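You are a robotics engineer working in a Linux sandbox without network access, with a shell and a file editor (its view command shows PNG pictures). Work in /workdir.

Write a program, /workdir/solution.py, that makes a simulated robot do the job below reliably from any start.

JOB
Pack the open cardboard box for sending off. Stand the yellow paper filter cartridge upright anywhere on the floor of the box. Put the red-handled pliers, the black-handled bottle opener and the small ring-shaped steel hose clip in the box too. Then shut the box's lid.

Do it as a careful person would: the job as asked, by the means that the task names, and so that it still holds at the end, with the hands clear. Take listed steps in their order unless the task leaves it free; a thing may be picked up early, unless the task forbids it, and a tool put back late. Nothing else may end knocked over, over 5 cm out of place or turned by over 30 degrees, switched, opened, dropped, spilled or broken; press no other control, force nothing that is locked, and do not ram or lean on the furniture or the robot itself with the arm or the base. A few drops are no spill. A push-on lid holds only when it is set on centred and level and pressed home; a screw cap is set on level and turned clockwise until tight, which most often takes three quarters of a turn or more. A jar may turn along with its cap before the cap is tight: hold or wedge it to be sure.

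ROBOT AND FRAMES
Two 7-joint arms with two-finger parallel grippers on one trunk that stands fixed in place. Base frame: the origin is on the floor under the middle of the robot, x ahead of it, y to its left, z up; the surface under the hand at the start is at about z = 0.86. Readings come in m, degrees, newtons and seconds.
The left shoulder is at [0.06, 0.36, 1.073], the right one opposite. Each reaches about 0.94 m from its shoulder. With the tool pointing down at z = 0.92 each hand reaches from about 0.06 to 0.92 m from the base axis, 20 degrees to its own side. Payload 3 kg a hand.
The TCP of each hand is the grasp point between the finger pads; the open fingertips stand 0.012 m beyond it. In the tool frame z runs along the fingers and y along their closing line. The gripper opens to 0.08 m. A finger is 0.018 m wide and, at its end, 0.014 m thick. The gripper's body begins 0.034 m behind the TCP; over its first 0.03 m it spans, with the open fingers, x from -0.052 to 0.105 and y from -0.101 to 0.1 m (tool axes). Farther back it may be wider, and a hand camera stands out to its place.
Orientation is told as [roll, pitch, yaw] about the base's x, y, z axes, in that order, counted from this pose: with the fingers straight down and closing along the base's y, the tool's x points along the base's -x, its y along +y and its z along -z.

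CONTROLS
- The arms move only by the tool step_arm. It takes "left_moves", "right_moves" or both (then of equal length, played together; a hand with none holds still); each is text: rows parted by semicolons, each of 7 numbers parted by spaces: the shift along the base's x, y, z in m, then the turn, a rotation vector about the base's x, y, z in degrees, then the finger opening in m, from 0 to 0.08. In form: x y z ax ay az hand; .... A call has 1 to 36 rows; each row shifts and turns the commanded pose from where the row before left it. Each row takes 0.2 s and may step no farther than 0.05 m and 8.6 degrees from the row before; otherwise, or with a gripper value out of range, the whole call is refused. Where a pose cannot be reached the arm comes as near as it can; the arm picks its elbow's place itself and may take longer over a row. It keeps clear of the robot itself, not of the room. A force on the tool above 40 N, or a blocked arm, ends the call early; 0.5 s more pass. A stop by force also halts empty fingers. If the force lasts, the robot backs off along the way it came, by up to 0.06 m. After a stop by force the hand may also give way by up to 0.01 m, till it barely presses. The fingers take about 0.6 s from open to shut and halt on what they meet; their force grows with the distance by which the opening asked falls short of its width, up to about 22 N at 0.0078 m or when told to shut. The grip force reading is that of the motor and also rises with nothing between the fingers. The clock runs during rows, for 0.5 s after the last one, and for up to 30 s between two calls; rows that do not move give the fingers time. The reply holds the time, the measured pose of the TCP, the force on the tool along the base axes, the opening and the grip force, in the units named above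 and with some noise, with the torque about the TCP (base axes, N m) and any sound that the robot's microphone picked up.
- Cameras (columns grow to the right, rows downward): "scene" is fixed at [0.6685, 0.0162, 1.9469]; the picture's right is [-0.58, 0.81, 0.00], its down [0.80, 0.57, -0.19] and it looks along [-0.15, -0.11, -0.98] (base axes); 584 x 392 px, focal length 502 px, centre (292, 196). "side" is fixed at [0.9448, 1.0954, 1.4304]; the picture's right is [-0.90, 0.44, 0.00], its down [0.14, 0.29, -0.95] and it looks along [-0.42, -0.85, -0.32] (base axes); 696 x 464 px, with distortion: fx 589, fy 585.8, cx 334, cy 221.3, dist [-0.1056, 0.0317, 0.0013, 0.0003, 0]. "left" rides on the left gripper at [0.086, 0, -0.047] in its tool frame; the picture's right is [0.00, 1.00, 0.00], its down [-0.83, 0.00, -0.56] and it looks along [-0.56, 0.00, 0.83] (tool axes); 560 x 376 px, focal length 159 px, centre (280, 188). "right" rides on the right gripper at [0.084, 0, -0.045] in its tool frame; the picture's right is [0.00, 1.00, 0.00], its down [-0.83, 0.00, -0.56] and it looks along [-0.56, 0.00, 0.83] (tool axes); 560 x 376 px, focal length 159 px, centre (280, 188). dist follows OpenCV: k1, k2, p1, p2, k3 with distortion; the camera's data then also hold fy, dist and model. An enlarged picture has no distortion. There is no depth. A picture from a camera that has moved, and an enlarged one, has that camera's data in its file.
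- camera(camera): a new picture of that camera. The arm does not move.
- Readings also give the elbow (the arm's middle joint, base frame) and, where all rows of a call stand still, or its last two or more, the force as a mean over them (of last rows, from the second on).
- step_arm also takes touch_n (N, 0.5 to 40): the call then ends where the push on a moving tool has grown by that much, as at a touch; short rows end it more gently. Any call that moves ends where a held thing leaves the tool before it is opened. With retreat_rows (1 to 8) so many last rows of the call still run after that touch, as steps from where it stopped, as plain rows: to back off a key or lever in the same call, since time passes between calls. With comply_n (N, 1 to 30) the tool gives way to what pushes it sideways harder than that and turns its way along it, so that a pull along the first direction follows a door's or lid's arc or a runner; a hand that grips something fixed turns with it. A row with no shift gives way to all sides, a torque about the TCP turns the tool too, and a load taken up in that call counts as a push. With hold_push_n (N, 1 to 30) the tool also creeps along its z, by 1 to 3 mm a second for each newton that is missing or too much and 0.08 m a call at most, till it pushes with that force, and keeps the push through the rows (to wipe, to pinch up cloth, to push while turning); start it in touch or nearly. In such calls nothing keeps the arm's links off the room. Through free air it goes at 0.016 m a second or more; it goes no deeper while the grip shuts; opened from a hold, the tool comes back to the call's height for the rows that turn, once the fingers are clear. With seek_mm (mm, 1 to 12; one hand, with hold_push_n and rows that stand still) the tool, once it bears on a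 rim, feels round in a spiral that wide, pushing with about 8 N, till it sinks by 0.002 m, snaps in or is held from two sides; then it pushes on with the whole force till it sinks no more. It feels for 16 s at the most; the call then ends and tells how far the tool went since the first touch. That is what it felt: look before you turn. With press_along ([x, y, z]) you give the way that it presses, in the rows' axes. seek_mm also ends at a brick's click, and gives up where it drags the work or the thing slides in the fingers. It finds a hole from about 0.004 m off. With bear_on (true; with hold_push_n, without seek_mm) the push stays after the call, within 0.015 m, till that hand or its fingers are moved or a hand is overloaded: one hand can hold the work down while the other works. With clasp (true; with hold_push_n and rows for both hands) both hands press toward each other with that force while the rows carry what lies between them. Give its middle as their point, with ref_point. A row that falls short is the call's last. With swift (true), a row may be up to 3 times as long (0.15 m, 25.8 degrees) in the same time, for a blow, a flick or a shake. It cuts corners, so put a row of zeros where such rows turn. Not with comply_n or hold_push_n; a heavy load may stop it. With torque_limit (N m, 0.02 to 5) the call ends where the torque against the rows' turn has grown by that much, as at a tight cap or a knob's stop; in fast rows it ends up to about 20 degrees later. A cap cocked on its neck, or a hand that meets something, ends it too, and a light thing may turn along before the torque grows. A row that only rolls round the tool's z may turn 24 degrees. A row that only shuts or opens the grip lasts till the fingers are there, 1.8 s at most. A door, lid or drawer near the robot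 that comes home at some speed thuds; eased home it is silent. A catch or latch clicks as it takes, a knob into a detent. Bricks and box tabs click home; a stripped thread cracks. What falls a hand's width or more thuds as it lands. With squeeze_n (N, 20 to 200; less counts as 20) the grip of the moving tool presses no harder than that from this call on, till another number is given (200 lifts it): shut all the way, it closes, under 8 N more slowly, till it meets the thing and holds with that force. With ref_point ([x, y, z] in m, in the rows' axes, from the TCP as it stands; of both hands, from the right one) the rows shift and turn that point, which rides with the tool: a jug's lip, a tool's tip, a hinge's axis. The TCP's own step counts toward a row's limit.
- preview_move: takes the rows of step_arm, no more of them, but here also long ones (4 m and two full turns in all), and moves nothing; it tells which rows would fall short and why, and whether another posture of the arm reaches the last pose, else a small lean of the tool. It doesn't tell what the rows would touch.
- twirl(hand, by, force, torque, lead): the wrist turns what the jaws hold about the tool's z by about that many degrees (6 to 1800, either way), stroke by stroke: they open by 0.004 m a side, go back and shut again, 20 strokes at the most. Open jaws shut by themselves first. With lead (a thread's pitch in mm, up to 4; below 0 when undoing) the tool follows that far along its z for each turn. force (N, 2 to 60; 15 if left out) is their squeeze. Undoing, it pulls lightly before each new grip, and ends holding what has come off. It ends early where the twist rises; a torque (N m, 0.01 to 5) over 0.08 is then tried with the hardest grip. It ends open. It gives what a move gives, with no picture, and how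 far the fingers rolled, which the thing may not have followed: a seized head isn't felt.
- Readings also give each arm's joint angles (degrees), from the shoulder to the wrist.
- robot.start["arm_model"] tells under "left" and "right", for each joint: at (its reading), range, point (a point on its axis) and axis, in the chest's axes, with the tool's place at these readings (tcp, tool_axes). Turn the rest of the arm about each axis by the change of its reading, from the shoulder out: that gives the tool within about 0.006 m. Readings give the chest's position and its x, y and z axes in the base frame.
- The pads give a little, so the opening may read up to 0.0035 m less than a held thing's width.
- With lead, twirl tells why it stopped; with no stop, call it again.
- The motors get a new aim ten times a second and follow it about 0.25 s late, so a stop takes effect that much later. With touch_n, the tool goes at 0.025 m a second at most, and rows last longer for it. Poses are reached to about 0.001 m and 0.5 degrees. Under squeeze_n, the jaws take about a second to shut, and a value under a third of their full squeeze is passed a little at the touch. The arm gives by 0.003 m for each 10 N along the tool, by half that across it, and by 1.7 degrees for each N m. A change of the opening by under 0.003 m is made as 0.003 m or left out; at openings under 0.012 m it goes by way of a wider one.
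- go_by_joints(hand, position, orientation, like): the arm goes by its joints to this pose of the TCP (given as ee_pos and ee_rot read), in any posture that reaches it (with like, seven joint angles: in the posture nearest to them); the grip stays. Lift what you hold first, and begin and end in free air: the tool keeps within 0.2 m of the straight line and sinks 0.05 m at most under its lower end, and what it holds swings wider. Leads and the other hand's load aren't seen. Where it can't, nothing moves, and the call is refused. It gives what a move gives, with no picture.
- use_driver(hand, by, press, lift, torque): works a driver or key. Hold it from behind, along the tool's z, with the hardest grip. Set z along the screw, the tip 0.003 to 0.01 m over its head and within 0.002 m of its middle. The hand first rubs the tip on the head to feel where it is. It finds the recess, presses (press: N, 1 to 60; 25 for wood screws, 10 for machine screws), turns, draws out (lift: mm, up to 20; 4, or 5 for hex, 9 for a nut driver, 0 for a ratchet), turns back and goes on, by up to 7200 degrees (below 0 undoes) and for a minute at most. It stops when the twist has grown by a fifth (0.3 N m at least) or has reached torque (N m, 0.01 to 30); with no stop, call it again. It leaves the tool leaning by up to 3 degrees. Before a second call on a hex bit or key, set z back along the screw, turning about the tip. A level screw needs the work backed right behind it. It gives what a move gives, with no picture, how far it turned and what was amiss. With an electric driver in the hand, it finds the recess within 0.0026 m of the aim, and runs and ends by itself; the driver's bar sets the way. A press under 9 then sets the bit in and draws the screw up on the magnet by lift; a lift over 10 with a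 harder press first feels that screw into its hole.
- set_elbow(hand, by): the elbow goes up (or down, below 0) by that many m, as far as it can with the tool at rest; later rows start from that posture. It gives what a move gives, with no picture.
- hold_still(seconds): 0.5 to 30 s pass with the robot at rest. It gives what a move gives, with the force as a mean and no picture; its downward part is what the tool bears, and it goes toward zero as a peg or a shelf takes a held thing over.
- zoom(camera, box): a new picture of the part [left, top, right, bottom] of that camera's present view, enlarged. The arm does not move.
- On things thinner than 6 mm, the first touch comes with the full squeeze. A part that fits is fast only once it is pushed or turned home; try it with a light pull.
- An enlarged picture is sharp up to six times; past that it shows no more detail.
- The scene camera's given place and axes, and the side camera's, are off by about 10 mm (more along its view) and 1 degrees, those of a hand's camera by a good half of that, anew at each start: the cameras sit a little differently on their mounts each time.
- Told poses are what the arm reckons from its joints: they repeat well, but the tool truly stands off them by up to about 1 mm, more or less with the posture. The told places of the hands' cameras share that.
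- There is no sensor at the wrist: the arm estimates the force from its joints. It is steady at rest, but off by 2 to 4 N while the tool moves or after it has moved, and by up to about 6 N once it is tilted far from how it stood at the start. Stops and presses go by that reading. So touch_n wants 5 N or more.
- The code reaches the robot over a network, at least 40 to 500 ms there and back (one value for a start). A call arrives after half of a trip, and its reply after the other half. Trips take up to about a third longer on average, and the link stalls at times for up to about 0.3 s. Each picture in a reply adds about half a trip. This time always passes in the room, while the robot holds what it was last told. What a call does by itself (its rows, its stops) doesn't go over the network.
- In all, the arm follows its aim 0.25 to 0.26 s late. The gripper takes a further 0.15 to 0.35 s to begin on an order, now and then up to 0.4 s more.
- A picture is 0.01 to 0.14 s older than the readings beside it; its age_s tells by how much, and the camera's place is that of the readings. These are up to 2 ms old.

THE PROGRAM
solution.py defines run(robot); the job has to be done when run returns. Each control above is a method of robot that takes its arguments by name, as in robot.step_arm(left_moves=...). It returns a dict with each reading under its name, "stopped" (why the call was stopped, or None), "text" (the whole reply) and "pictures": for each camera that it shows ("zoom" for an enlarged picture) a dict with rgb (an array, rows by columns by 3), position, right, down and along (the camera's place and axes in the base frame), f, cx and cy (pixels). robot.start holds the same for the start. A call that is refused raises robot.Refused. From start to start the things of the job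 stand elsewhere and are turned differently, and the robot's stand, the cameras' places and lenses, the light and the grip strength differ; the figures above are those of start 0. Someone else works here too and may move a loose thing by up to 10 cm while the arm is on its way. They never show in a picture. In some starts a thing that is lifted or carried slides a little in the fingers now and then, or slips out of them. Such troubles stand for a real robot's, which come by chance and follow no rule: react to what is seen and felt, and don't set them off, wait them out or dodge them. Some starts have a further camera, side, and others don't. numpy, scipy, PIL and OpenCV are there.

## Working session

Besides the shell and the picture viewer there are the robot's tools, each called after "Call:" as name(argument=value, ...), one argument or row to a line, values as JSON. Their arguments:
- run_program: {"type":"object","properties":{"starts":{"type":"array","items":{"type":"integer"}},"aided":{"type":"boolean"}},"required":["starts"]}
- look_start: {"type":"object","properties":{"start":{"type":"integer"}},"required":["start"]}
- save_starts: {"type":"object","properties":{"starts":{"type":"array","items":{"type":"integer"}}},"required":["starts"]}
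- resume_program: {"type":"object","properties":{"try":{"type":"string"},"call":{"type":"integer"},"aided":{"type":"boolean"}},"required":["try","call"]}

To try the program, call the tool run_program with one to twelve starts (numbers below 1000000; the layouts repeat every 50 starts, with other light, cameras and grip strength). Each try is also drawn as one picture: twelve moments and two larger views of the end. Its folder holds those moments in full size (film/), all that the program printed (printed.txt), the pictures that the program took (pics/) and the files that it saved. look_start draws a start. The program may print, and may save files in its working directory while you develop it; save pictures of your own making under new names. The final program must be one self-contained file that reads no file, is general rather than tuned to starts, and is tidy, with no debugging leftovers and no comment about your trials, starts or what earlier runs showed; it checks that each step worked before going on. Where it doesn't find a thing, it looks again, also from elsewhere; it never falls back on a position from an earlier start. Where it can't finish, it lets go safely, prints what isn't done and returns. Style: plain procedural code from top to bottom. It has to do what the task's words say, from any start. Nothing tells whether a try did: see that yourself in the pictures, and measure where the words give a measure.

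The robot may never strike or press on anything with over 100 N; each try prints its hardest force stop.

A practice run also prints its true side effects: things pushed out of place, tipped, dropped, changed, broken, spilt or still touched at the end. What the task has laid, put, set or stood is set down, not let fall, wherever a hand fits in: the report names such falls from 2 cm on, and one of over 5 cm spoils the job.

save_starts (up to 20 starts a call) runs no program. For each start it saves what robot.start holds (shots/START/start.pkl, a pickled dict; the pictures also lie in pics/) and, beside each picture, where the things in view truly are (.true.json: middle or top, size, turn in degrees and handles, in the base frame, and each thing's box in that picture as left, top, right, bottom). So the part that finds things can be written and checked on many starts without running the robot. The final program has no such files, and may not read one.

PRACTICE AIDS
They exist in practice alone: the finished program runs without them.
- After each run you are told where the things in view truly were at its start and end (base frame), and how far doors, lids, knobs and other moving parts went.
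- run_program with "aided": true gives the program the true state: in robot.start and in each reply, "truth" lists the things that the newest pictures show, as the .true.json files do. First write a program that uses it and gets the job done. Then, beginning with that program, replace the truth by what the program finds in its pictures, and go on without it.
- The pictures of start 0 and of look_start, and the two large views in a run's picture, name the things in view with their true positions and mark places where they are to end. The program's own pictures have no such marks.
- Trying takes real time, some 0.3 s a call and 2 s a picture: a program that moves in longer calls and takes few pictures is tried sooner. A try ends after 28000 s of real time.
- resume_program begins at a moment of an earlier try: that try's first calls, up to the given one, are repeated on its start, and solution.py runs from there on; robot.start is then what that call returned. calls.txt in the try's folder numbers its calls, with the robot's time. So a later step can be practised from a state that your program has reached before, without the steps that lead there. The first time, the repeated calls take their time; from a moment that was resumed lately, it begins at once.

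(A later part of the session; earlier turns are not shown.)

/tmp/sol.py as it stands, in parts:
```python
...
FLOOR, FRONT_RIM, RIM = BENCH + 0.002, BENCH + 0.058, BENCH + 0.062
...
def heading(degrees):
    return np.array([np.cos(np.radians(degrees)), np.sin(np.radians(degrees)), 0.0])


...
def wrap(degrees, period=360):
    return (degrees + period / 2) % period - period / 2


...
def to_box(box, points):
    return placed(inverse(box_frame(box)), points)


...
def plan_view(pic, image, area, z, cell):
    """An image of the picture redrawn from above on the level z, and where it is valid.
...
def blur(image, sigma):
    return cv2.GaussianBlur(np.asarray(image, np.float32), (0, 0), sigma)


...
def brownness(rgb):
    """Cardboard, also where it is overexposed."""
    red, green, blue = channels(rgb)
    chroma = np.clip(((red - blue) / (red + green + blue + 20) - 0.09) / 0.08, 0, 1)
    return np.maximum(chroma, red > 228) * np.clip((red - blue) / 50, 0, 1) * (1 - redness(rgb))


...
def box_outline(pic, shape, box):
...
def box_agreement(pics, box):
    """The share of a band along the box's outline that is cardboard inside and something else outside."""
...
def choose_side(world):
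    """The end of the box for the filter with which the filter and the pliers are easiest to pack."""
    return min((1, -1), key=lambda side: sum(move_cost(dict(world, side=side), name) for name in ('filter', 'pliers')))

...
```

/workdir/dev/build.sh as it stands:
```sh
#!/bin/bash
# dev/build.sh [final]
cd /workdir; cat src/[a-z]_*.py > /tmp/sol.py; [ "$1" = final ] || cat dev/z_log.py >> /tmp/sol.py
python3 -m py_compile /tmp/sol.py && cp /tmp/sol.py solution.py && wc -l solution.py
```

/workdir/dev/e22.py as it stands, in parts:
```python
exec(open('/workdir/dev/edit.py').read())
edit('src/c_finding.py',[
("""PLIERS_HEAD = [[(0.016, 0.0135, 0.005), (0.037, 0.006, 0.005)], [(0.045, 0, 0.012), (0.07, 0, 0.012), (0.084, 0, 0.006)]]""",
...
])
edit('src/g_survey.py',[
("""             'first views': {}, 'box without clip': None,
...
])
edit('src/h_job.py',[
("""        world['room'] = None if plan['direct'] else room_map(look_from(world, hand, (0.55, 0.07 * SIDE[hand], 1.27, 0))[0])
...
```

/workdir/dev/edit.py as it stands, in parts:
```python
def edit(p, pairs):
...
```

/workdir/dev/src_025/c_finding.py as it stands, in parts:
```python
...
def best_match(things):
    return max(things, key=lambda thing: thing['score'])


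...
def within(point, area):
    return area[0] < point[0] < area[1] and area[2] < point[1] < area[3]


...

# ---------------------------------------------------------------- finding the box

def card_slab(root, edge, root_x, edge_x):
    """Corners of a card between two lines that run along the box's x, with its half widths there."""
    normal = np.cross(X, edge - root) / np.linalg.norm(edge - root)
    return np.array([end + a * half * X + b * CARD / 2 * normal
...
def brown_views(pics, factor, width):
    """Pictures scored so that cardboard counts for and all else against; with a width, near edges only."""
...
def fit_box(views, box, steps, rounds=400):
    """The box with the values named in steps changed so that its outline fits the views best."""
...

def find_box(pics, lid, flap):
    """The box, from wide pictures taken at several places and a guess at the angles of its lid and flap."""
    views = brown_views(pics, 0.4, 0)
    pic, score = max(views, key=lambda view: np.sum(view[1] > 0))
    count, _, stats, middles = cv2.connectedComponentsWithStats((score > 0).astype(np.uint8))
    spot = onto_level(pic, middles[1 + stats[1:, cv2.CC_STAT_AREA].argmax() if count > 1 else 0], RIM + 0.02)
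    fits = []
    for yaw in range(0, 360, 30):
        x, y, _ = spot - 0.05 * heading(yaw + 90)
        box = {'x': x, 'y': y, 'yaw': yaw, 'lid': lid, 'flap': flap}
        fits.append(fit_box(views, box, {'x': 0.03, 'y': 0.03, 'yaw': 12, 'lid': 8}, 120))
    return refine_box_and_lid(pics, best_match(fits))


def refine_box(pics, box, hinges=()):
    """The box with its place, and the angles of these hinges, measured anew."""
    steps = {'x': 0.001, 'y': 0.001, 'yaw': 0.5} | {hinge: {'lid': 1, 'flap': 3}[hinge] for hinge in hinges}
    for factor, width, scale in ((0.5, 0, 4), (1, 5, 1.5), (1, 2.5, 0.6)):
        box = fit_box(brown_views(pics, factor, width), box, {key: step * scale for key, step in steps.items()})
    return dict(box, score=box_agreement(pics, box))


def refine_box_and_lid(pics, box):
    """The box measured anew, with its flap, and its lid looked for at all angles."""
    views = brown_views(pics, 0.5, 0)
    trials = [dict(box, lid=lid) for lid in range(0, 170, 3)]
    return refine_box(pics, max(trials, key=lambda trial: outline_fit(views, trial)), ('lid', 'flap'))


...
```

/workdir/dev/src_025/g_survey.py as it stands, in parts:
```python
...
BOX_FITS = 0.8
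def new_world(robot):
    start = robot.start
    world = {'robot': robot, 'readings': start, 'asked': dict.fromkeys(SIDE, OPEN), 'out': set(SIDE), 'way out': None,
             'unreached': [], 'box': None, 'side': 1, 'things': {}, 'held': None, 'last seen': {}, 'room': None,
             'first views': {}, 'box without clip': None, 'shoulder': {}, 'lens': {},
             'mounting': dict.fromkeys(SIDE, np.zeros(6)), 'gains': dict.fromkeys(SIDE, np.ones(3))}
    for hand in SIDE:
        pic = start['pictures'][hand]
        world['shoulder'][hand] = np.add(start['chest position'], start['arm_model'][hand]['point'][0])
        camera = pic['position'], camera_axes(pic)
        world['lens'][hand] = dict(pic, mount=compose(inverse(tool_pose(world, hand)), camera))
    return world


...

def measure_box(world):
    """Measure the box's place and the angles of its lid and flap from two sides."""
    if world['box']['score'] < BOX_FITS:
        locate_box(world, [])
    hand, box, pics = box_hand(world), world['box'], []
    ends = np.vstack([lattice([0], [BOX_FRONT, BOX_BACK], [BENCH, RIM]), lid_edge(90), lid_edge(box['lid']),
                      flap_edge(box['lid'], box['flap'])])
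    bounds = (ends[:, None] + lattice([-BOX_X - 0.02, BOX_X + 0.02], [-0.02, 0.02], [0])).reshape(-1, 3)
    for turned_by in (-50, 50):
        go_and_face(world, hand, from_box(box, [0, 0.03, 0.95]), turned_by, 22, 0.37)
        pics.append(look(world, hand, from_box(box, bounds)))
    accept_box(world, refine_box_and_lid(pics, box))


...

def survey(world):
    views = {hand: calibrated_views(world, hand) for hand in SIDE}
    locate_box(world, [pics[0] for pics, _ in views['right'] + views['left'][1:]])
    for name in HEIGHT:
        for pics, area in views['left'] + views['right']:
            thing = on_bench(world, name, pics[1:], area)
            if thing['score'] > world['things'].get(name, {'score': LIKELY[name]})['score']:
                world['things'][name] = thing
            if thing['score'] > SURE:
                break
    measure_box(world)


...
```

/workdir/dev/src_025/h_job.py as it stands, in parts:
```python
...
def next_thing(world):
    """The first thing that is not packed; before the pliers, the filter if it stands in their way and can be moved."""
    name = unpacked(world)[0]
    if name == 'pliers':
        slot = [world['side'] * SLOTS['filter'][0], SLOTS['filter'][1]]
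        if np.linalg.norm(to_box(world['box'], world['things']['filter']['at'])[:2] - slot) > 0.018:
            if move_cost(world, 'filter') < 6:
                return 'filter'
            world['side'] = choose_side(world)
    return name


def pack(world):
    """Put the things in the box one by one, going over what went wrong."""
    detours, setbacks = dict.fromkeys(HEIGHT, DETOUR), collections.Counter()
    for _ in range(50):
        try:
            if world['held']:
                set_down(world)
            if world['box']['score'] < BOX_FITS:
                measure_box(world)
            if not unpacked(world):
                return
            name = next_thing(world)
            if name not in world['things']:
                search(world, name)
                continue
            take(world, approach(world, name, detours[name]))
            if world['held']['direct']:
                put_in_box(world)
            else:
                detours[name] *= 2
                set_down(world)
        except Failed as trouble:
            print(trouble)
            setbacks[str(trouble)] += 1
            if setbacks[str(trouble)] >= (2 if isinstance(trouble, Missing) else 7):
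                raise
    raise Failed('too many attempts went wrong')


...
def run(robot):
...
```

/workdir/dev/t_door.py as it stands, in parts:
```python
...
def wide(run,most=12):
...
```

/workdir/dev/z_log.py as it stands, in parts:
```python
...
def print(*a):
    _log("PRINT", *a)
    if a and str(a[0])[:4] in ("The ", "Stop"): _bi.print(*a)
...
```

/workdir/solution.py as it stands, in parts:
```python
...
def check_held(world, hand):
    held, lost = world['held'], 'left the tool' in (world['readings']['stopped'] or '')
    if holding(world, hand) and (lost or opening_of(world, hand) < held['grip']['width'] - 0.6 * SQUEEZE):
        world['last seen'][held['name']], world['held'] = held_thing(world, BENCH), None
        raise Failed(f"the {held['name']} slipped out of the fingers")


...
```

```bash
cd /workdir && cat > dev/e23.py <<'EOF'
exec(open('/workdir/dev/edit.py').read())
edit('src/c_finding.py',[
("""# ---------------------------------------------------------------- finding the box
""","""# ---------------------------------------------------------------- finding the box

WORK_AREA = (0.3, 1.0, -0.75, 0.75)

"""),
(("def find_box(pics, lid, flap):","def refine_box(pics"),
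'''def brownest_spot(views):
    """The spot over the bench that the views together show most like cardboard."""
    cell, level = 0.01, RIM + 0.02
    votes = blur(sum(np.multiply(*plan_view(pic, score, WORK_AREA, level, cell)) for pic, score in views), 5)
    return np.append(WORK_AREA[::2] + cell * np.array(np.unravel_index(votes.argmax(), votes.shape)), level)


def find_box(pics, lid, flap):
    """The box, from wide pictures taken at several places and a guess at the angles of its lid and flap."""
    views = brown_views(pics, 0.4, 0)
    spot, fits = brownest_spot(views), []
    for yaw in range(0, 360, 30):
        x, y, _ = spot - 0.04 * heading(yaw + 90)
        box = {'x': x, 'y': y, 'yaw': yaw, 'lid': lid, 'flap': flap}
        fits.append(fit_box(views, box, {'x': 0.03, 'y': 0.03, 'yaw': 12, 'lid': 8}, 120))
    box = refine_box_and_lid(pics, best_match(fits))
    return box if within((box['x'], box['y']), WORK_AREA) else dict(box, score=0.0)


'''),
])
edit('src/g_survey.py',[
("'side': 1,","'side': None,"),
("""                break
    measure_box(world)
""","""                break
"""),
("def survey(world):\n",'def survey(world):\n    """Calibrate the hand cameras, and find the box and the things in the same pictures."""\n'),
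])
edit('src/h_job.py',[
("""            if world['box']['score'] < BOX_FITS:
                measure_box(world)
            if not unpacked""","""            if world['box']['score'] < BOX_FITS or not world['side']:
                measure_box(world)
                world['side'] = world['side'] or choose_side(world)
            if not unpacked"""),
("""        world['side'] = choose_side(world)
        pack(world)""","""        pack(world)"""),
])
EOF
python3 dev/e23.py; sed -n '/finding the box/,+8p' src/c_finding.py
cat > dev/t_door2.py <<'EOF'
exec(open('/workdir/dev/t_door.py').read().split("if __name__")[0])
import os
from multiprocessing import Pool
T={30:(.55,-.3,36),31:(.531,-.299,163),32:(.642,-.294,-2),33:(.474,-.214,-93),34:(.569,-.21,-83),35:(.59,-.156,-48),36:(.598,-.333,177),37:(.742,-.184,92),38:(.488,-.14,-50),39:(.596,-.42,-16)}
def one(run):
    s=int(run.split('start')[1])
    if s%50 in T: t=T[s%50]
    else:
        D=pickle.load(open(f'/workdir/runs/{run}/rec.pkl','rb'))
        f=[r for r in D['rec'] if 'cardboard box floor' in r['truth']][0]['truth']['cardboard box floor']; t=(*f['top'][:2],f['yaw'])
    P=wide(run); box=dict(x=t[0],y=t[1],yaw=t[2]); o=run
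    for Q in (P,P[:3]):
        sp=to_box(box,brownest_spot(brown_views(Q,.4,0)))
        b=find_box(Q,125.,60.)
        bad=np.hypot(b['x']-t[0],b['y']-t[1])>.015 or abs(wrap(b['yaw']-t[2]))>3 or b['score']<.83
        o+=' | spot %4.0f %4.0f err %3.0f %3.0f %4.1f lid %3.0f sc %.2f %s'%(*sp[:2]*1e3,(b['x']-t[0])*1e3,(b['y']-t[1])*1e3,wrap(b['yaw']-t[2]),b['lid'],b['score'],'BAD' if bad else '')
    return o
if __name__=='__main__':
    runs=[r for r in sorted(os.listdir('/workdir/runs')) if r[:3] in sys.argv[1:]]
    with Pool(2) as p:
        for o in p.imap(one,runs): print(o,flush=True)
EOF
OMP_NUM_THREADS=1 timeout 570 python3 dev/t_door2.py 026 025 024 021 020 017 > dev/door.txt; wc -l dev/door.txt; grep "BAD\|start39" dev/door.txt; awk '{a+=$4;b+=$5; if($13<m||!m)m=$13} END{print a/NR,b/NR,m}' dev/door.txt; sort -k5 -n dev/door.txt | sed -n '1,2p;$p'
```

```text
# ---------------------------------------------------------------- finding the box

WORK_AREA = (0.3, 1.0, -0.75, 0.75)


def card_slab(root, edge, root_x, edge_x):
    """Corners of a card between two lines that run along the box's x, with its half widths there."""
    normal = np.cross(X, edge - root) / np.linalg.norm(edge - root)
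    return np.array([end + a * half * X + b * CARD / 2 * normal
54 dev/door.txt
026_start37 | spot   -4   52 err   2  -8  1.2 lid 138 sc 0.80 BAD | spot  -14   53 err   9 -14  0.2 lid 141 sc 0.82 BAD
026_start39 | spot  -14   27 err   3  -0  0.6 lid 128 sc 0.90  | spot  -10   49 err   3   3  0.8 lid 127 sc 0.90 
0.12963 46.5 0.80
026_start31 | spot    7   14 err   1  -3 -0.2 lid 128 sc 0.92  | spot    7   14 err   3  -2  0.2 lid 129 sc 0.94 
025_start114 | spot   -1   18 err  -0  -2  0.2 lid 129 sc 0.93  | spot   -4    8 err  -1  -1  0.2 lid 125 sc 0.94 
025_start101 | spot   19  129 err  -1  -8 -0.4 lid 129 sc 0.91  | spot    9  110 err   0  -8 -0.0 lid 127 sc 0.94 
```

```bash
cd /workdir && sort -k13 -n dev/door.txt | head -6; cat > dev/t_door3.py <<'EOF'
exec(open('/workdir/dev/t_door.py').read().split("if __name__")[0])
P=wide('026_start37'); box=dict(x=.742,y=-.184,yaw=92,lid=130.1,flap=59)
print([round(box_agreement([p],box),2) for p in P])
rows=[[],[]]
for p in P[:4]:
    m=box_outline(p,p['rgb'].shape[:2],box); im=p['rgb'][...,::-1].copy(); b=cv2.cvtColor((brownness(p['rgb'])*255).astype(np.uint8),cv2.COLOR_GRAY2BGR)
    c=cv2.findContours(m,cv2.RETR_EXTERNAL,cv2.CHAIN_APPROX_NONE)[0]
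    if not c: continue
    x,y=np.clip(np.vstack(c).mean((0,1)).astype(int)-90,0,[380,196])
    for k,i in enumerate((im,b)):
        cv2.drawContours(i,c,-1,(0,255,0),1); rows[k].append(cv2.resize(i[y:y+180,x:x+180],None,fx=1.8,fy=1.8))
cv2.imwrite('/workdir/dev/m.png',np.vstack([np.hstack(r) for r in rows]))
EOF
python3 dev/t_door3.py
```

```text
026_start37 | spot   -4   52 err   2  -8  1.2 lid 138 sc 0.80 BAD | spot  -14   53 err   9 -14  0.2 lid 141 sc 0.82 BAD
020_start0 | spot   -7   39 err   9   0 -0.5 lid 129 sc 0.83  | spot  -15   45 err  11   4 -1.2 lid 132 sc 0.88 
017_start18 | spot    5   52 err   9   5 -0.2 lid 131 sc 0.84  | spot    5   52 err  12   1  0.3 lid 130 sc 0.87 
024_start63 | spot   -0   46 err   3  -7  1.7 lid 131 sc 0.84  | spot   -6   38 err   4 -10  1.0 lid 131 sc 0.86 
021_start70 | spot  -10   45 err   2  -2 -0.8 lid 131 sc 0.85  | spot   -9   31 err  12  -2 -0.2 lid 129 sc 0.87 
025_start108 | spot    4   61 err   0  -7  0.1 lid 130 sc 0.85  | spot   -5   65 err   8  -0  1.2 lid 134 sc 0.87 
[np.float64(0.7), np.float64(0.7), np.float64(0.71), np.float64(0.91), np.float64(0.9)]
```

View /workdir/dev/m.png

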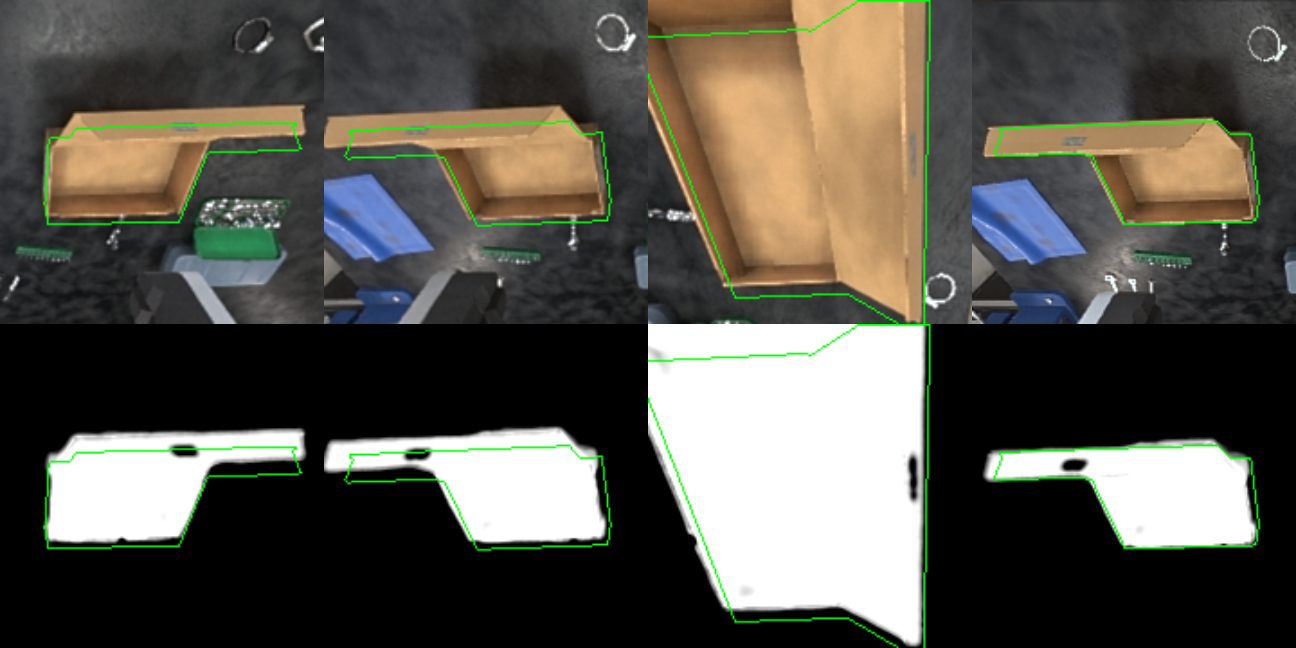

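```bash
cd /workdir && dev/build.sh
```

```text
1847 solution.py
```

Call:
run_program(
  starts=[39,89,87,82,86,83,85,88],
  aided=true,
)

```text
start 39: the program ran to its end; ended at 350 s after 221 calls; force stops 0; side effects: none; picture: runs/027_start39/film.png
truly, at the start (base frame, m): new filter element middle [0.549, -0.136, 0.885], turned 105.0 degrees; cardboard box top [0.596, -0.42, 0.862], turned -16.0 degrees; pliers middle [0.533, 0.243, 0.868], turned 121.0 degrees; bottle opener middle [0.675, -0.044, 0.872], turned 91.0 degrees; hose clip middle [0.518, -0.017, 0.866], turned 80.0 degrees; cardboard box lid middle [0.628, -0.308, 0.977], turned to 130.1 degrees (shut 0.0, open 170.0); cardboard box tuck flap middle [0.638, -0.271, 1.048], turned to 59.0 degrees (shut 0.0, open 100.0); cardboard box front flap middle [0.576, -0.49, 0.89], turned to 0.0 degrees (shut 0.0, open 88.0); cardboard box middle [0.596, -0.42, 0.891], turned -16.0 degrees
truly, at the end (base frame, m): new filter element middle [0.661, -0.415, 0.887], turned -32.0 degrees; cardboard box top [0.596, -0.42, 0.862], turned -16.0 degrees; pliers middle [0.587, -0.432, 0.87], turned -48.0 degrees; bottle opener middle [0.554, -0.439, 0.875], turned -40.0 degrees; hose clip middle [0.578, -0.398, 0.882], turned 112.0 degrees; cardboard box lid middle [0.597, -0.418, 0.924], turned to -0.0 degrees (shut 0.0, open 170.0); cardboard box tuck flap middle [0.576, -0.481, 0.905], turned to 100.0 degrees (shut 0.0, open 100.0); cardboard box front flap middle [0.576, -0.49, 0.89], turned to 0.0 degrees (shut 0.0, open 88.0); cardboard box middle [0.596, -0.42, 0.891], turned -16.0 degrees
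truly, parts that move: cardboard box lid turns from 0 (shut) to 170 (open) degrees: 130.1 at the start, -0 to 130.2 on the way, -0 at the end; cardboard box tuck flap turns from 0 (shut) to 100 (open) degrees: 59 at the start, 59 to 100 on the way, 100 at the end; cardboard box front flap turns from 0 (shut) to 88 (open) degrees: 0 at the start, 0 to 0 on the way, 0 at the end; breaker bar head turns from 0 (shut) to 90 (open) degrees: -0 at the start, -0 to -0 on the way, -0 at the end; ratchet drive square turns from 0 (shut) to 360 (open) degrees: -0 at the start, -0 to -0 on the way, -0 at the end; bit ratchet drive socket turns from 0 (shut) to 360 (open) degrees: 0 at the start, 0 to 0 on the way, 0 at the end
The box is packed and shut.

start 89: the program ran to its end; ended at 456 s after 286 calls; force stops 0; side effects: none; picture: runs/027_start89/film.png
truly, at the start (base frame, m): new filter element middle [0.549, -0.136, 0.885], turned 105.0 degrees; cardboard box top [0.596, -0.42, 0.862], turned -16.0 degrees; pliers middle [0.533, 0.243, 0.868], turned 121.0 degrees; bottle opener middle [0.675, -0.044, 0.872], turned 91.0 degrees; hose clip middle [0.518, -0.017, 0.866], turned 80.0 degrees; cardboard box lid middle [0.628, -0.308, 0.977], turned to 130.1 degrees (shut 0.0, open 170.0); cardboard box tuck flap middle [0.638, -0.271, 1.048], turned to 59.0 degrees (shut 0.0, open 100.0); cardboard box front flap middle [0.576, -0.49, 0.89], turned to 0.0 degrees (shut 0.0, open 88.0); cardboard box middle [0.596, -0.42, 0.891], turned -16.0 degrees
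truly, at the end (base frame, m): new filter element middle [0.66, -0.409, 0.887], turned -33.0 degrees; pliers middle [0.588, -0.431, 0.87], turned -47.0 degrees; bottle opener middle [0.546, -0.433, 0.876], turned -36.0 degrees; hose clip middle [0.578, -0.401, 0.882], turned 120.0 degrees; cardboard box lid middle [0.597, -0.418, 0.924], turned to -0.0 degrees (shut 0.0, open 170.0); cardboard box tuck flap middle [0.576, -0.481, 0.905], turned to 100.0 degrees (shut 0.0, open 100.0); cardboard box front flap middle [0.576, -0.49, 0.89], turned to 0.0 degrees (shut 0.0, open 88.0); cardboard box middle [0.596, -0.42, 0.891], turned -16.0 degrees
truly, parts that move: cardboard box lid turns from 0 (shut) to 170 (open) degrees: 130.1 at the start, -0 to 130.3 on the way, -0 at the end; cardboard box tuck flap turns from 0 (shut) to 100 (open) degrees: 59 at the start, 59 to 100 on the way, 100 at the end; cardboard box front flap turns from 0 (shut) to 88 (open) degrees: 0 at the start, 0 to 0 on the way, 0 at the end; breaker bar head turns from 0 (shut) to 90 (open) degrees: -0 at the start, -0 to -0 on the way, -0 at the end; ratchet drive square turns from 0 (shut) to 360 (open) degrees: -0 at the start, -0 to -0 on the way, -0 at the end; ratchet reversing dial turns from -25 (shut) to 25 (open) degrees: 25 at the start, 25 to 25 on the way, 25 at the end; bit ratchet drive socket turns from 0 (shut) to 360 (open) degrees: 0 at the start, 0 to 0 on the way, 0 at the end
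The box is packed and shut.

start 87: the program ran to its end; ended at 488 s after 260 calls; force stops 0; side effects: none; picture: runs/027_start87/film.png
truly, at the start (base frame, m): new filter element middle [0.601, 0.258, 0.885], turned 60.0 degrees; cardboard box top [0.742, -0.184, 0.862], turned 92.0 degrees; pliers middle [0.622, 0.429, 0.868], turned 99.0 degrees; bottle opener middle [0.565, 0.101, 0.872], turned -136.0 degrees; hose clip middle [0.536, -0.03, 0.866], turned 144.0 degrees; cardboard box lid middle [0.626, -0.189, 0.977], turned to 130.1 degrees (shut 0.0, open 170.0); cardboard box tuck flap middle [0.587, -0.192, 1.048], turned to 59.0 degrees (shut 0.0, open 100.0); cardboard box middle [0.742, -0.184, 0.891], turned 92.0 degrees; breaker bar head middle [0.826, 0.161, 0.866], turned to -0.0 degrees (shut 0.0, open 90.0); cardboard box front flap middle [0.815, -0.181, 0.89], turned to 0.0 degrees (shut 0.0, open 88.0)
truly, at the end (base frame, m): new filter element middle [0.723, -0.249, 0.887], turned -119.0 degrees; cardboard box top [0.742, -0.184, 0.862], turned 92.0 degrees; pliers middle [0.747, -0.192, 0.87], turned -54.0 degrees; bottle opener middle [0.768, -0.14, 0.876], turned -68.0 degrees; hose clip middle [0.737, -0.162, 0.881], turned 25.0 degrees; cardboard box lid middle [0.74, -0.184, 0.924], turned to -0.0 degrees (shut 0.0, open 170.0)
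truly, parts that move: cardboard box lid turns from 0 (shut) to 170 (open) degrees: 130.1 at the start, -0 to 130.2 on the way, -0 at the end; cardboard box tuck flap turns from 0 (shut) to 100 (open) degrees: 59 at the start, 59 to 100 on the way, 100 at the end; breaker bar head turns from 0 (shut) to 90 (open) degrees: -0 at the start, -0 to -0 on the way, -0 at the end; cardboard box front flap turns from 0 (shut) to 88 (open) degrees: 0 at the start, 0 to 0 on the way, -0 at the end; ratchet reversing dial turns from -25 (shut) to 25 (open) degrees: 25 at the start, 25 to 25 on the way, 25 at the end; ratchet drive square turns from 0 (shut) to 360 (open) degrees: -0 at the start, -0 to -0 on the way, -0 at the end; bit ratchet drive socket turns from 0 (shut) to 360 (open) degrees: 0 at the start, 0 to 0 on the way, 0 at the end
The box is packed and shut.

start 82: the program ran to its end; ended at 402 s after 242 calls; force stops 0; side effects: none; picture: runs/027_start82/film.png
truly, at the start (base frame, m): new filter element middle [0.631, 0.081, 0.885], turned -177.0 degrees; cardboard box top [0.642, -0.294, 0.862], turned -2.0 degrees; pliers middle [0.443, 0.0, 0.868], turned 58.0 degrees; bottle opener middle [0.555, 0.195, 0.872], turned -129.0 degrees; hose clip middle [0.584, -0.073, 0.866], turned 169.0 degrees; cardboard box lid middle [0.647, -0.178, 0.977], turned to 130.1 degrees (shut 0.0, open 170.0); cardboard box tuck flap middle [0.646, -0.139, 1.048], turned to 59.0 degrees (shut 0.0, open 100.0); cardboard box front flap middle [0.639, -0.367, 0.89], turned to 0.0 degrees (shut 0.0, open 88.0); breaker bar middle [0.725, 0.096, 0.867], turned 89.0 degrees; short extension bar middle [0.743, 0.043, 0.867], turned 4.0 degrees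; cardboard box middle [0.642, -0.294, 0.891], turned -2.0 degrees; long extension bar middle [0.735, 0.104, 0.866], turned -174.0 degrees; ratchet reversing dial middle [0.761, 0.074, 0.875], turned to 25.0 degrees (shut -25.0, open 25.0); 5 mm socket middle [0.76, 0.054, 0.873], turned -110.0 degrees; ratchet middle [0.754, 0.12, 0.871], turned -89.0 degrees; stubby extension bar middle [0.754, 0.039, 0.867], turned 102.0 degrees
truly, at the end (base frame, m): new filter element middle [0.702, -0.274, 0.887], turned 6.0 degrees; cardboard box top [0.642, -0.294, 0.862], turned -2.0 degrees; pliers middle [0.636, -0.31, 0.87], turned -32.0 degrees; bottle opener middle [0.597, -0.321, 0.876], turned -26.0 degrees; hose clip middle [0.618, -0.291, 0.882], turned -57.0 degrees; cardboard box lid middle [0.642, -0.292, 0.924], turned to -0.0 degrees (shut 0.0, open 170.0)
truly, parts that move: cardboard box lid turns from 0 (shut) to 170 (open) degrees: 130.1 at the start, -0 to 130.3 on the way, -0 at the end; cardboard box tuck flap turns from 0 (shut) to 100 (open) degrees: 59 at the start, 59 to 100 on the way, 100 at the end; cardboard box front flap turns from 0 (shut) to 88 (open) degrees: 0 at the start, 0 to 0 on the way, 0 at the end; ratchet reversing dial turns from -25 (shut) to 25 (open) degrees: 25 at the start, 25 to 25 on the way, 25 at the end; breaker bar head turns from 0 (shut) to 90 (open) degrees: -0 at the start, -0 to -0 on the way, -0 at the end; ratchet drive square turns from 0 (shut) to 360 (open) degrees: -0 at the start, -0 to -0 on the way, -0 at the end; bit ratchet drive socket turns from 0 (shut) to 360 (open) degrees: 0 at the start, 0 to 0 on the way, 0 at the end
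The box is packed and shut.

start 86: the program ran to its end; ended at 458 s after 281 calls; force stops 0; side effects: pliers was let fall 2 cm into its place; picture: runs/027_start86/film.png
truly, at the start (base frame, m): new filter element middle [0.683, -0.039, 0.885], turned -87.0 degrees; cardboard box top [0.598, -0.333, 0.862], turned 177.0 degrees; pliers middle [0.506, 0.414, 0.868], turned 74.0 degrees; bottle opener middle [0.607, 0.143, 0.872], turned 105.0 degrees; hose clip middle [0.503, -0.175, 0.866], turned 0.0 degrees; cardboard box lid middle [0.592, -0.449, 0.977], turned to 130.1 degrees (shut 0.0, open 170.0); cardboard box tuck flap middle [0.592, -0.488, 1.048], turned to 59.0 degrees (shut 0.0, open 100.0); cardboard box middle [0.598, -0.333, 0.891], turned 177.0 degrees; cardboard box front flap middle [0.602, -0.26, 0.89], turned to 0.0 degrees (shut 0.0, open 88.0); breaker bar middle [0.775, 0.046, 0.867], turned 89.0 degrees; long extension bar middle [0.785, 0.054, 0.866], turned -174.0 degrees; ratchet drive square middle [0.796, 0.023, 0.87], turned to -0.0 degrees (shut 0.0, open 360.0); medium extension bar middle [0.795, 0.075, 0.866], turned 163.0 degrees; ratchet middle [0.804, 0.07, 0.871], turned -89.0 degrees; socket tin middle [0.798, 0.05, 0.869], turned -90.0 degrees; short extension bar middle [0.793, -0.007, 0.867], turned 4.0 degrees
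truly, at the end (base frame, m): new filter element middle [0.66, -0.361, 0.887], turned -97.0 degrees; cardboard box top [0.598, -0.333, 0.862], turned 177.0 degrees; pliers middle [0.602, -0.332, 0.87], turned 29.0 degrees; bottle opener middle [0.563, -0.301, 0.876], turned 17.0 degrees; hose clip middle [0.569, -0.347, 0.882], turned -11.0 degrees; cardboard box lid middle [0.598, -0.335, 0.924], turned to -0.0 degrees (shut 0.0, open 170.0)
truly, parts that move: cardboard box lid turns from 0 (shut) to 170 (open) degrees: 130.1 at the start, -0 to 130.2 on the way, -0 at the end; cardboard box tuck flap turns from 0 (shut) to 100 (open) degrees: 59 at the start, 59 to 100 on the way, 100 at the end; cardboard box front flap turns from 0 (shut) to 88 (open) degrees: 0 at the start, 0 to 0 on the way, 0 at the end; ratchet drive square turns from 0 (shut) to 360 (open) degrees: -0 at the start, -0 to -0 on the way, -0 at the end; breaker bar head turns from 0 (shut) to 90 (open) degrees: -0 at the start, -0 to -0 on the way, -0 at the end; bit ratchet drive socket turns from 0 (shut) to 360 (open) degrees: 0 at the start, 0 to 0 on the way, 0 at the end
The box is packed and shut.

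start 83: the program ran to its end; ended at 450 s after 278 calls; force stops 0; side effects: none; picture: runs/027_start83/film.png
truly, at the start (base frame, m): new filter element middle [0.613, 0.094, 0.885], turned -12.0 degrees; cardboard box top [0.474, -0.214, 0.862], turned -93.0 degrees; pliers middle [0.565, 0.392, 0.868], turned -94.0 degrees; bottle opener middle [0.445, 0.356, 0.872], turned -67.0 degrees; hose clip middle [0.497, 0.036, 0.866], turned 170.0 degrees; cardboard box lid middle [0.59, -0.219, 0.977], turned to 130.1 degrees (shut 0.0, open 170.0); cardboard box tuck flap middle [0.629, -0.219, 1.048], turned to 59.0 degrees (shut 0.0, open 100.0); cardboard box middle [0.474, -0.214, 0.891], turned -93.0 degrees; cardboard box front flap middle [0.401, -0.211, 0.89], turned to 0.0 degrees (shut 0.0, open 88.0); breaker bar head middle [0.726, 0.161, 0.866], turned to -0.0 degrees (shut 0.0, open 90.0); parts tray middle [0.7, 0.385, 0.87], turned -94.0 degrees; long extension bar middle [0.735, 0.104, 0.866], turned -174.0 degrees; 13 mm socket middle [0.77, 0.17, 0.873], turned -82.0 degrees; medium extension bar middle [0.745, 0.125, 0.866], turned 163.0 degrees; breaker bar middle [0.725, 0.096, 0.867], turned 89.0 degrees; 12 mm socket middle [0.771, 0.152, 0.873], turned -65.0 degrees
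truly, at the end (base frame, m): new filter element middle [0.492, -0.279, 0.887], turned 40.0 degrees; pliers middle [0.46, -0.212, 0.87], turned -124.0 degrees; bottle opener middle [0.446, -0.173, 0.876], turned -111.0 degrees; hose clip middle [0.495, -0.186, 0.881], turned 97.0 degrees; cardboard box lid middle [0.476, -0.214, 0.924], turned to -0.0 degrees (shut 0.0, open 170.0)
truly, parts that move: cardboard box lid turns from 0 (shut) to 170 (open) degrees: 130.1 at the start, -0 to 130.2 on the way, -0 at the end; cardboard box tuck flap turns from 0 (shut) to 100 (open) degrees: 59 at the start, 59 to 100 on the way, 100 at the end; cardboard box front flap turns from 0 (shut) to 88 (open) degrees: 0 at the start, 0 to 0 on the way, -0 at the end; breaker bar head turns from 0 (shut) to 90 (open) degrees: -0 at the start, -0 to -0 on the way, -0 at the end; ratchet reversing dial turns from -25 (shut) to 25 (open) degrees: 25 at the start, 25 to 25 on the way, 25 at the end; ratchet drive square turns from 0 (shut) to 360 (open) degrees: -0 at the start, -0 to -0 on the way, -0 at the end; bit ratchet drive socket turns from 0 (shut) to 360 (open) degrees: 0 at the start, 0 to 0 on the way, 0 at the end
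The box is packed and shut.

start 85: the program ran to its end; ended at 580 s after 325 calls; force stops 0; side effects: none; picture: runs/027_start85/film.png
truly, at the start (base frame, m): new filter element middle [0.622, 0.223, 0.885], turned 100.0 degrees; cardboard box top [0.59, -0.156, 0.862], turned -48.0 degrees; pliers middle [0.483, 0.509, 0.868], turned -92.0 degrees; bottle opener middle [0.648, 0.395, 0.872], turned -101.0 degrees; hose clip middle [0.674, 0.091, 0.866], turned 167.0 degrees; cardboard box lid middle [0.677, -0.078, 0.977], turned to 130.1 degrees (shut 0.0, open 170.0); cardboard box tuck flap middle [0.704, -0.051, 1.048], turned to 59.0 degrees (shut 0.0, open 100.0); cardboard box front flap middle [0.536, -0.205, 0.89], turned to 0.0 degrees (shut 0.0, open 88.0); cardboard box middle [0.59, -0.156, 0.891], turned -48.0 degrees
truly, at the end (base frame, m): new filter element middle [0.565, -0.094, 0.887], turned 56.0 degrees; cardboard box top [0.59, -0.156, 0.862], turned -48.0 degrees; pliers middle [0.586, -0.157, 0.87], turned 164.0 degrees; bottle opener middle [0.6, -0.211, 0.876], turned 152.0 degrees; hose clip middle [0.598, -0.176, 0.881], turned -75.0 degrees; cardboard box lid middle [0.591, -0.155, 0.924], turned to -0.0 degrees (shut 0.0, open 170.0)
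truly, parts that move: cardboard box lid turns from 0 (shut) to 170 (open) degrees: 130.1 at the start, -0 to 130.2 on the way, -0 at the end; cardboard box tuck flap turns from 0 (shut) to 100 (open) degrees: 59 at the start, 59 to 100 on the way, 100 at the end; cardboard box front flap turns from 0 (shut) to 88 (open) degrees: 0 at the start, 0 to 0 on the way, -0 at the end; ratchet drive square turns from 0 (shut) to 360 (open) degrees: -0 at the start, -0 to -0 on the way, -0 at the end; breaker bar head turns from 0 (shut) to 90 (open) degrees: -0 at the start, -0 to -0 on the way, -0 at the end; bit ratchet drive socket turns from 0 (shut) to 360 (open) degrees: 0 at the start, 0 to 0 on the way, 0 at the end
The box is packed and shut.

start 88: the program ran to its end; ended at 435 s after 246 calls; force stops 0; side effects: pliers was let fall 2 cm into its place; picture: runs/027_start88/film.png
truly, at the start (base frame, m): new filter element middle [0.531, 0.19, 0.885], turned -5.0 degrees; cardboard box top [0.488, -0.14, 0.862], turned -50.0 degrees; pliers middle [0.531, 0.423, 0.868], turned 94.0 degrees; bottle opener middle [0.632, 0.255, 0.872], turned -74.0 degrees; hose clip middle [0.504, 0.053, 0.866], turned 153.0 degrees; cardboard box lid middle [0.577, -0.065, 0.977], turned to 130.1 degrees (shut 0.0, open 170.0); cardboard box tuck flap middle [0.605, -0.038, 1.048], turned to 59.0 degrees (shut 0.0, open 100.0); cardboard box front flap middle [0.432, -0.188, 0.89], turned to 0.0 degrees (shut 0.0, open 88.0); cardboard box middle [0.488, -0.14, 0.891], turned -50.0 degrees
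truly, at the end (base frame, m): new filter element middle [0.465, -0.078, 0.887], turned -61.0 degrees; cardboard box top [0.488, -0.139, 0.862], turned -50.0 degrees; pliers middle [0.486, -0.139, 0.87], turned 162.0 degrees; bottle opener middle [0.491, -0.187, 0.876], turned 154.0 degrees; hose clip middle [0.497, -0.167, 0.883], turned -85.0 degrees; cardboard box lid middle [0.489, -0.138, 0.924], turned to -0.0 degrees (shut 0.0, open 170.0)
truly, parts that move: cardboard box lid turns from 0 (shut) to 170 (open) degrees: 130.1 at the start, -0 to 130.3 on the way, -0 at the end; cardboard box tuck flap turns from 0 (shut) to 100 (open) degrees: 59 at the start, 59 to 100 on the way, 100 at the end; cardboard box front flap turns from 0 (shut) to 88 (open) degrees: 0 at the start, 0 to 0 on the way, 0 at the end; ratchet drive square turns from 0 (shut) to 360 (open) degrees: -0 at the start, -0 to -0 on the way, -0 at the end; ratchet reversing dial turns from -25 (shut) to 25 (open) degrees: 25 at the start, 25 to 25 on the way, 25 at the end; breaker bar head turns from 0 (shut) to 90 (open) degrees: -0 at the start, -0 to -0 on the way, -0 at the end; bit ratchet drive socket turns from 0 (shut) to 360 (open) degrees: 0 at the start, 0 to 0 on the way, 0 at the end
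The box is packed and shut.
```

```bash
cd /workdir && for r in runs/027_*; do echo $r $(grep PRINT $r/log.txt | sed 's/.*PRINT //; s/ out of the fingers//; s/The box is packed and shut./OK/' | tr '\n' ';') $(grep END $r/log.txt | sed 's/.*END //' | cut -c1-90); done; grep -h "refine_box" runs/02[457]_*/log.txt | awk '{for(i=1;i<=NF;i++) if($i=="box"){print $(i+1)}}' | sort -n | head -5 | tr '\n' ' '; dev/build.sh final; cp -r src dev/src_027; awk 'length>120' solution.py; grep -c "truth\|pickle" solution.py; md5sum solution.py
```

```text
runs/027_start39 OK; f[61 23 25]/-16/t0 p[-1 -7 8]/-32/t1 o[-35 -30 13]/-24/t36 c[-28 13 20]/38/t4 lid -0.0
runs/027_start82 the filter slipped;OK; f[59 22 25]/8/t0 p[-1 -9 8]/-30/t1 o[-44 -29 14]/-24/t37 c[-19 5 20]/-145/t2 lid -0.0
runs/027_start83 the filter slipped;the pliers slid in the fingers;the pliers slipped;the pliers slipped;OK; f[64 21 25]/133/t0 p[ 3 -7 8]/-31/t1 o[-39 -30 14]/-18/t38 c[-29 14 19]/100/t2 lid -0.
runs/027_start85 the opener slipped;the clip slipped;the clip slipped;OK; f[-63 23 25]/104/t0 p[ 2 -10 8]/-148/t1 o[ 48 -29 14]/-160/t18 c[23 -3 19]/-117/t36
runs/027_start86 the filter slipped;OK; f[-63 25 25]/86/t0 p[ 0 -8 8]/-148/t1 o[ 37 -30 14]/-160/t19 c[27 10 20]/82/t3 lid -0.
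runs/027_start87 OK; f[-64 21 25]/149/t0 p[ -4 -11 8]/-146/t1 o[ 43 -28 14]/-160/t20 c[27 6 19]/-157/t1 l
runs/027_start88 OK; f[-62 22 25]/-11/t0 p[ 3 -8 8]/-148/t1 o[ 39 -29 14]/-156/t18 c[31 -7 21]/-125/t18 lid
runs/027_start89 the opener slid in the fingers;the opener slipped;the opener slid in the fingers;OK; f[58 28 25]/-17/t0 p[-1 -6 8]/-31/t1 o[-44 -26 14]/-20/t38 c[-27 10 20]/46/t1 lid -0.0
0.887 0.901 0.908 0.909 0.911 1743 solution.py
0
c21a0809adb48524d9f315efe5c7fd1d  solution.py
```

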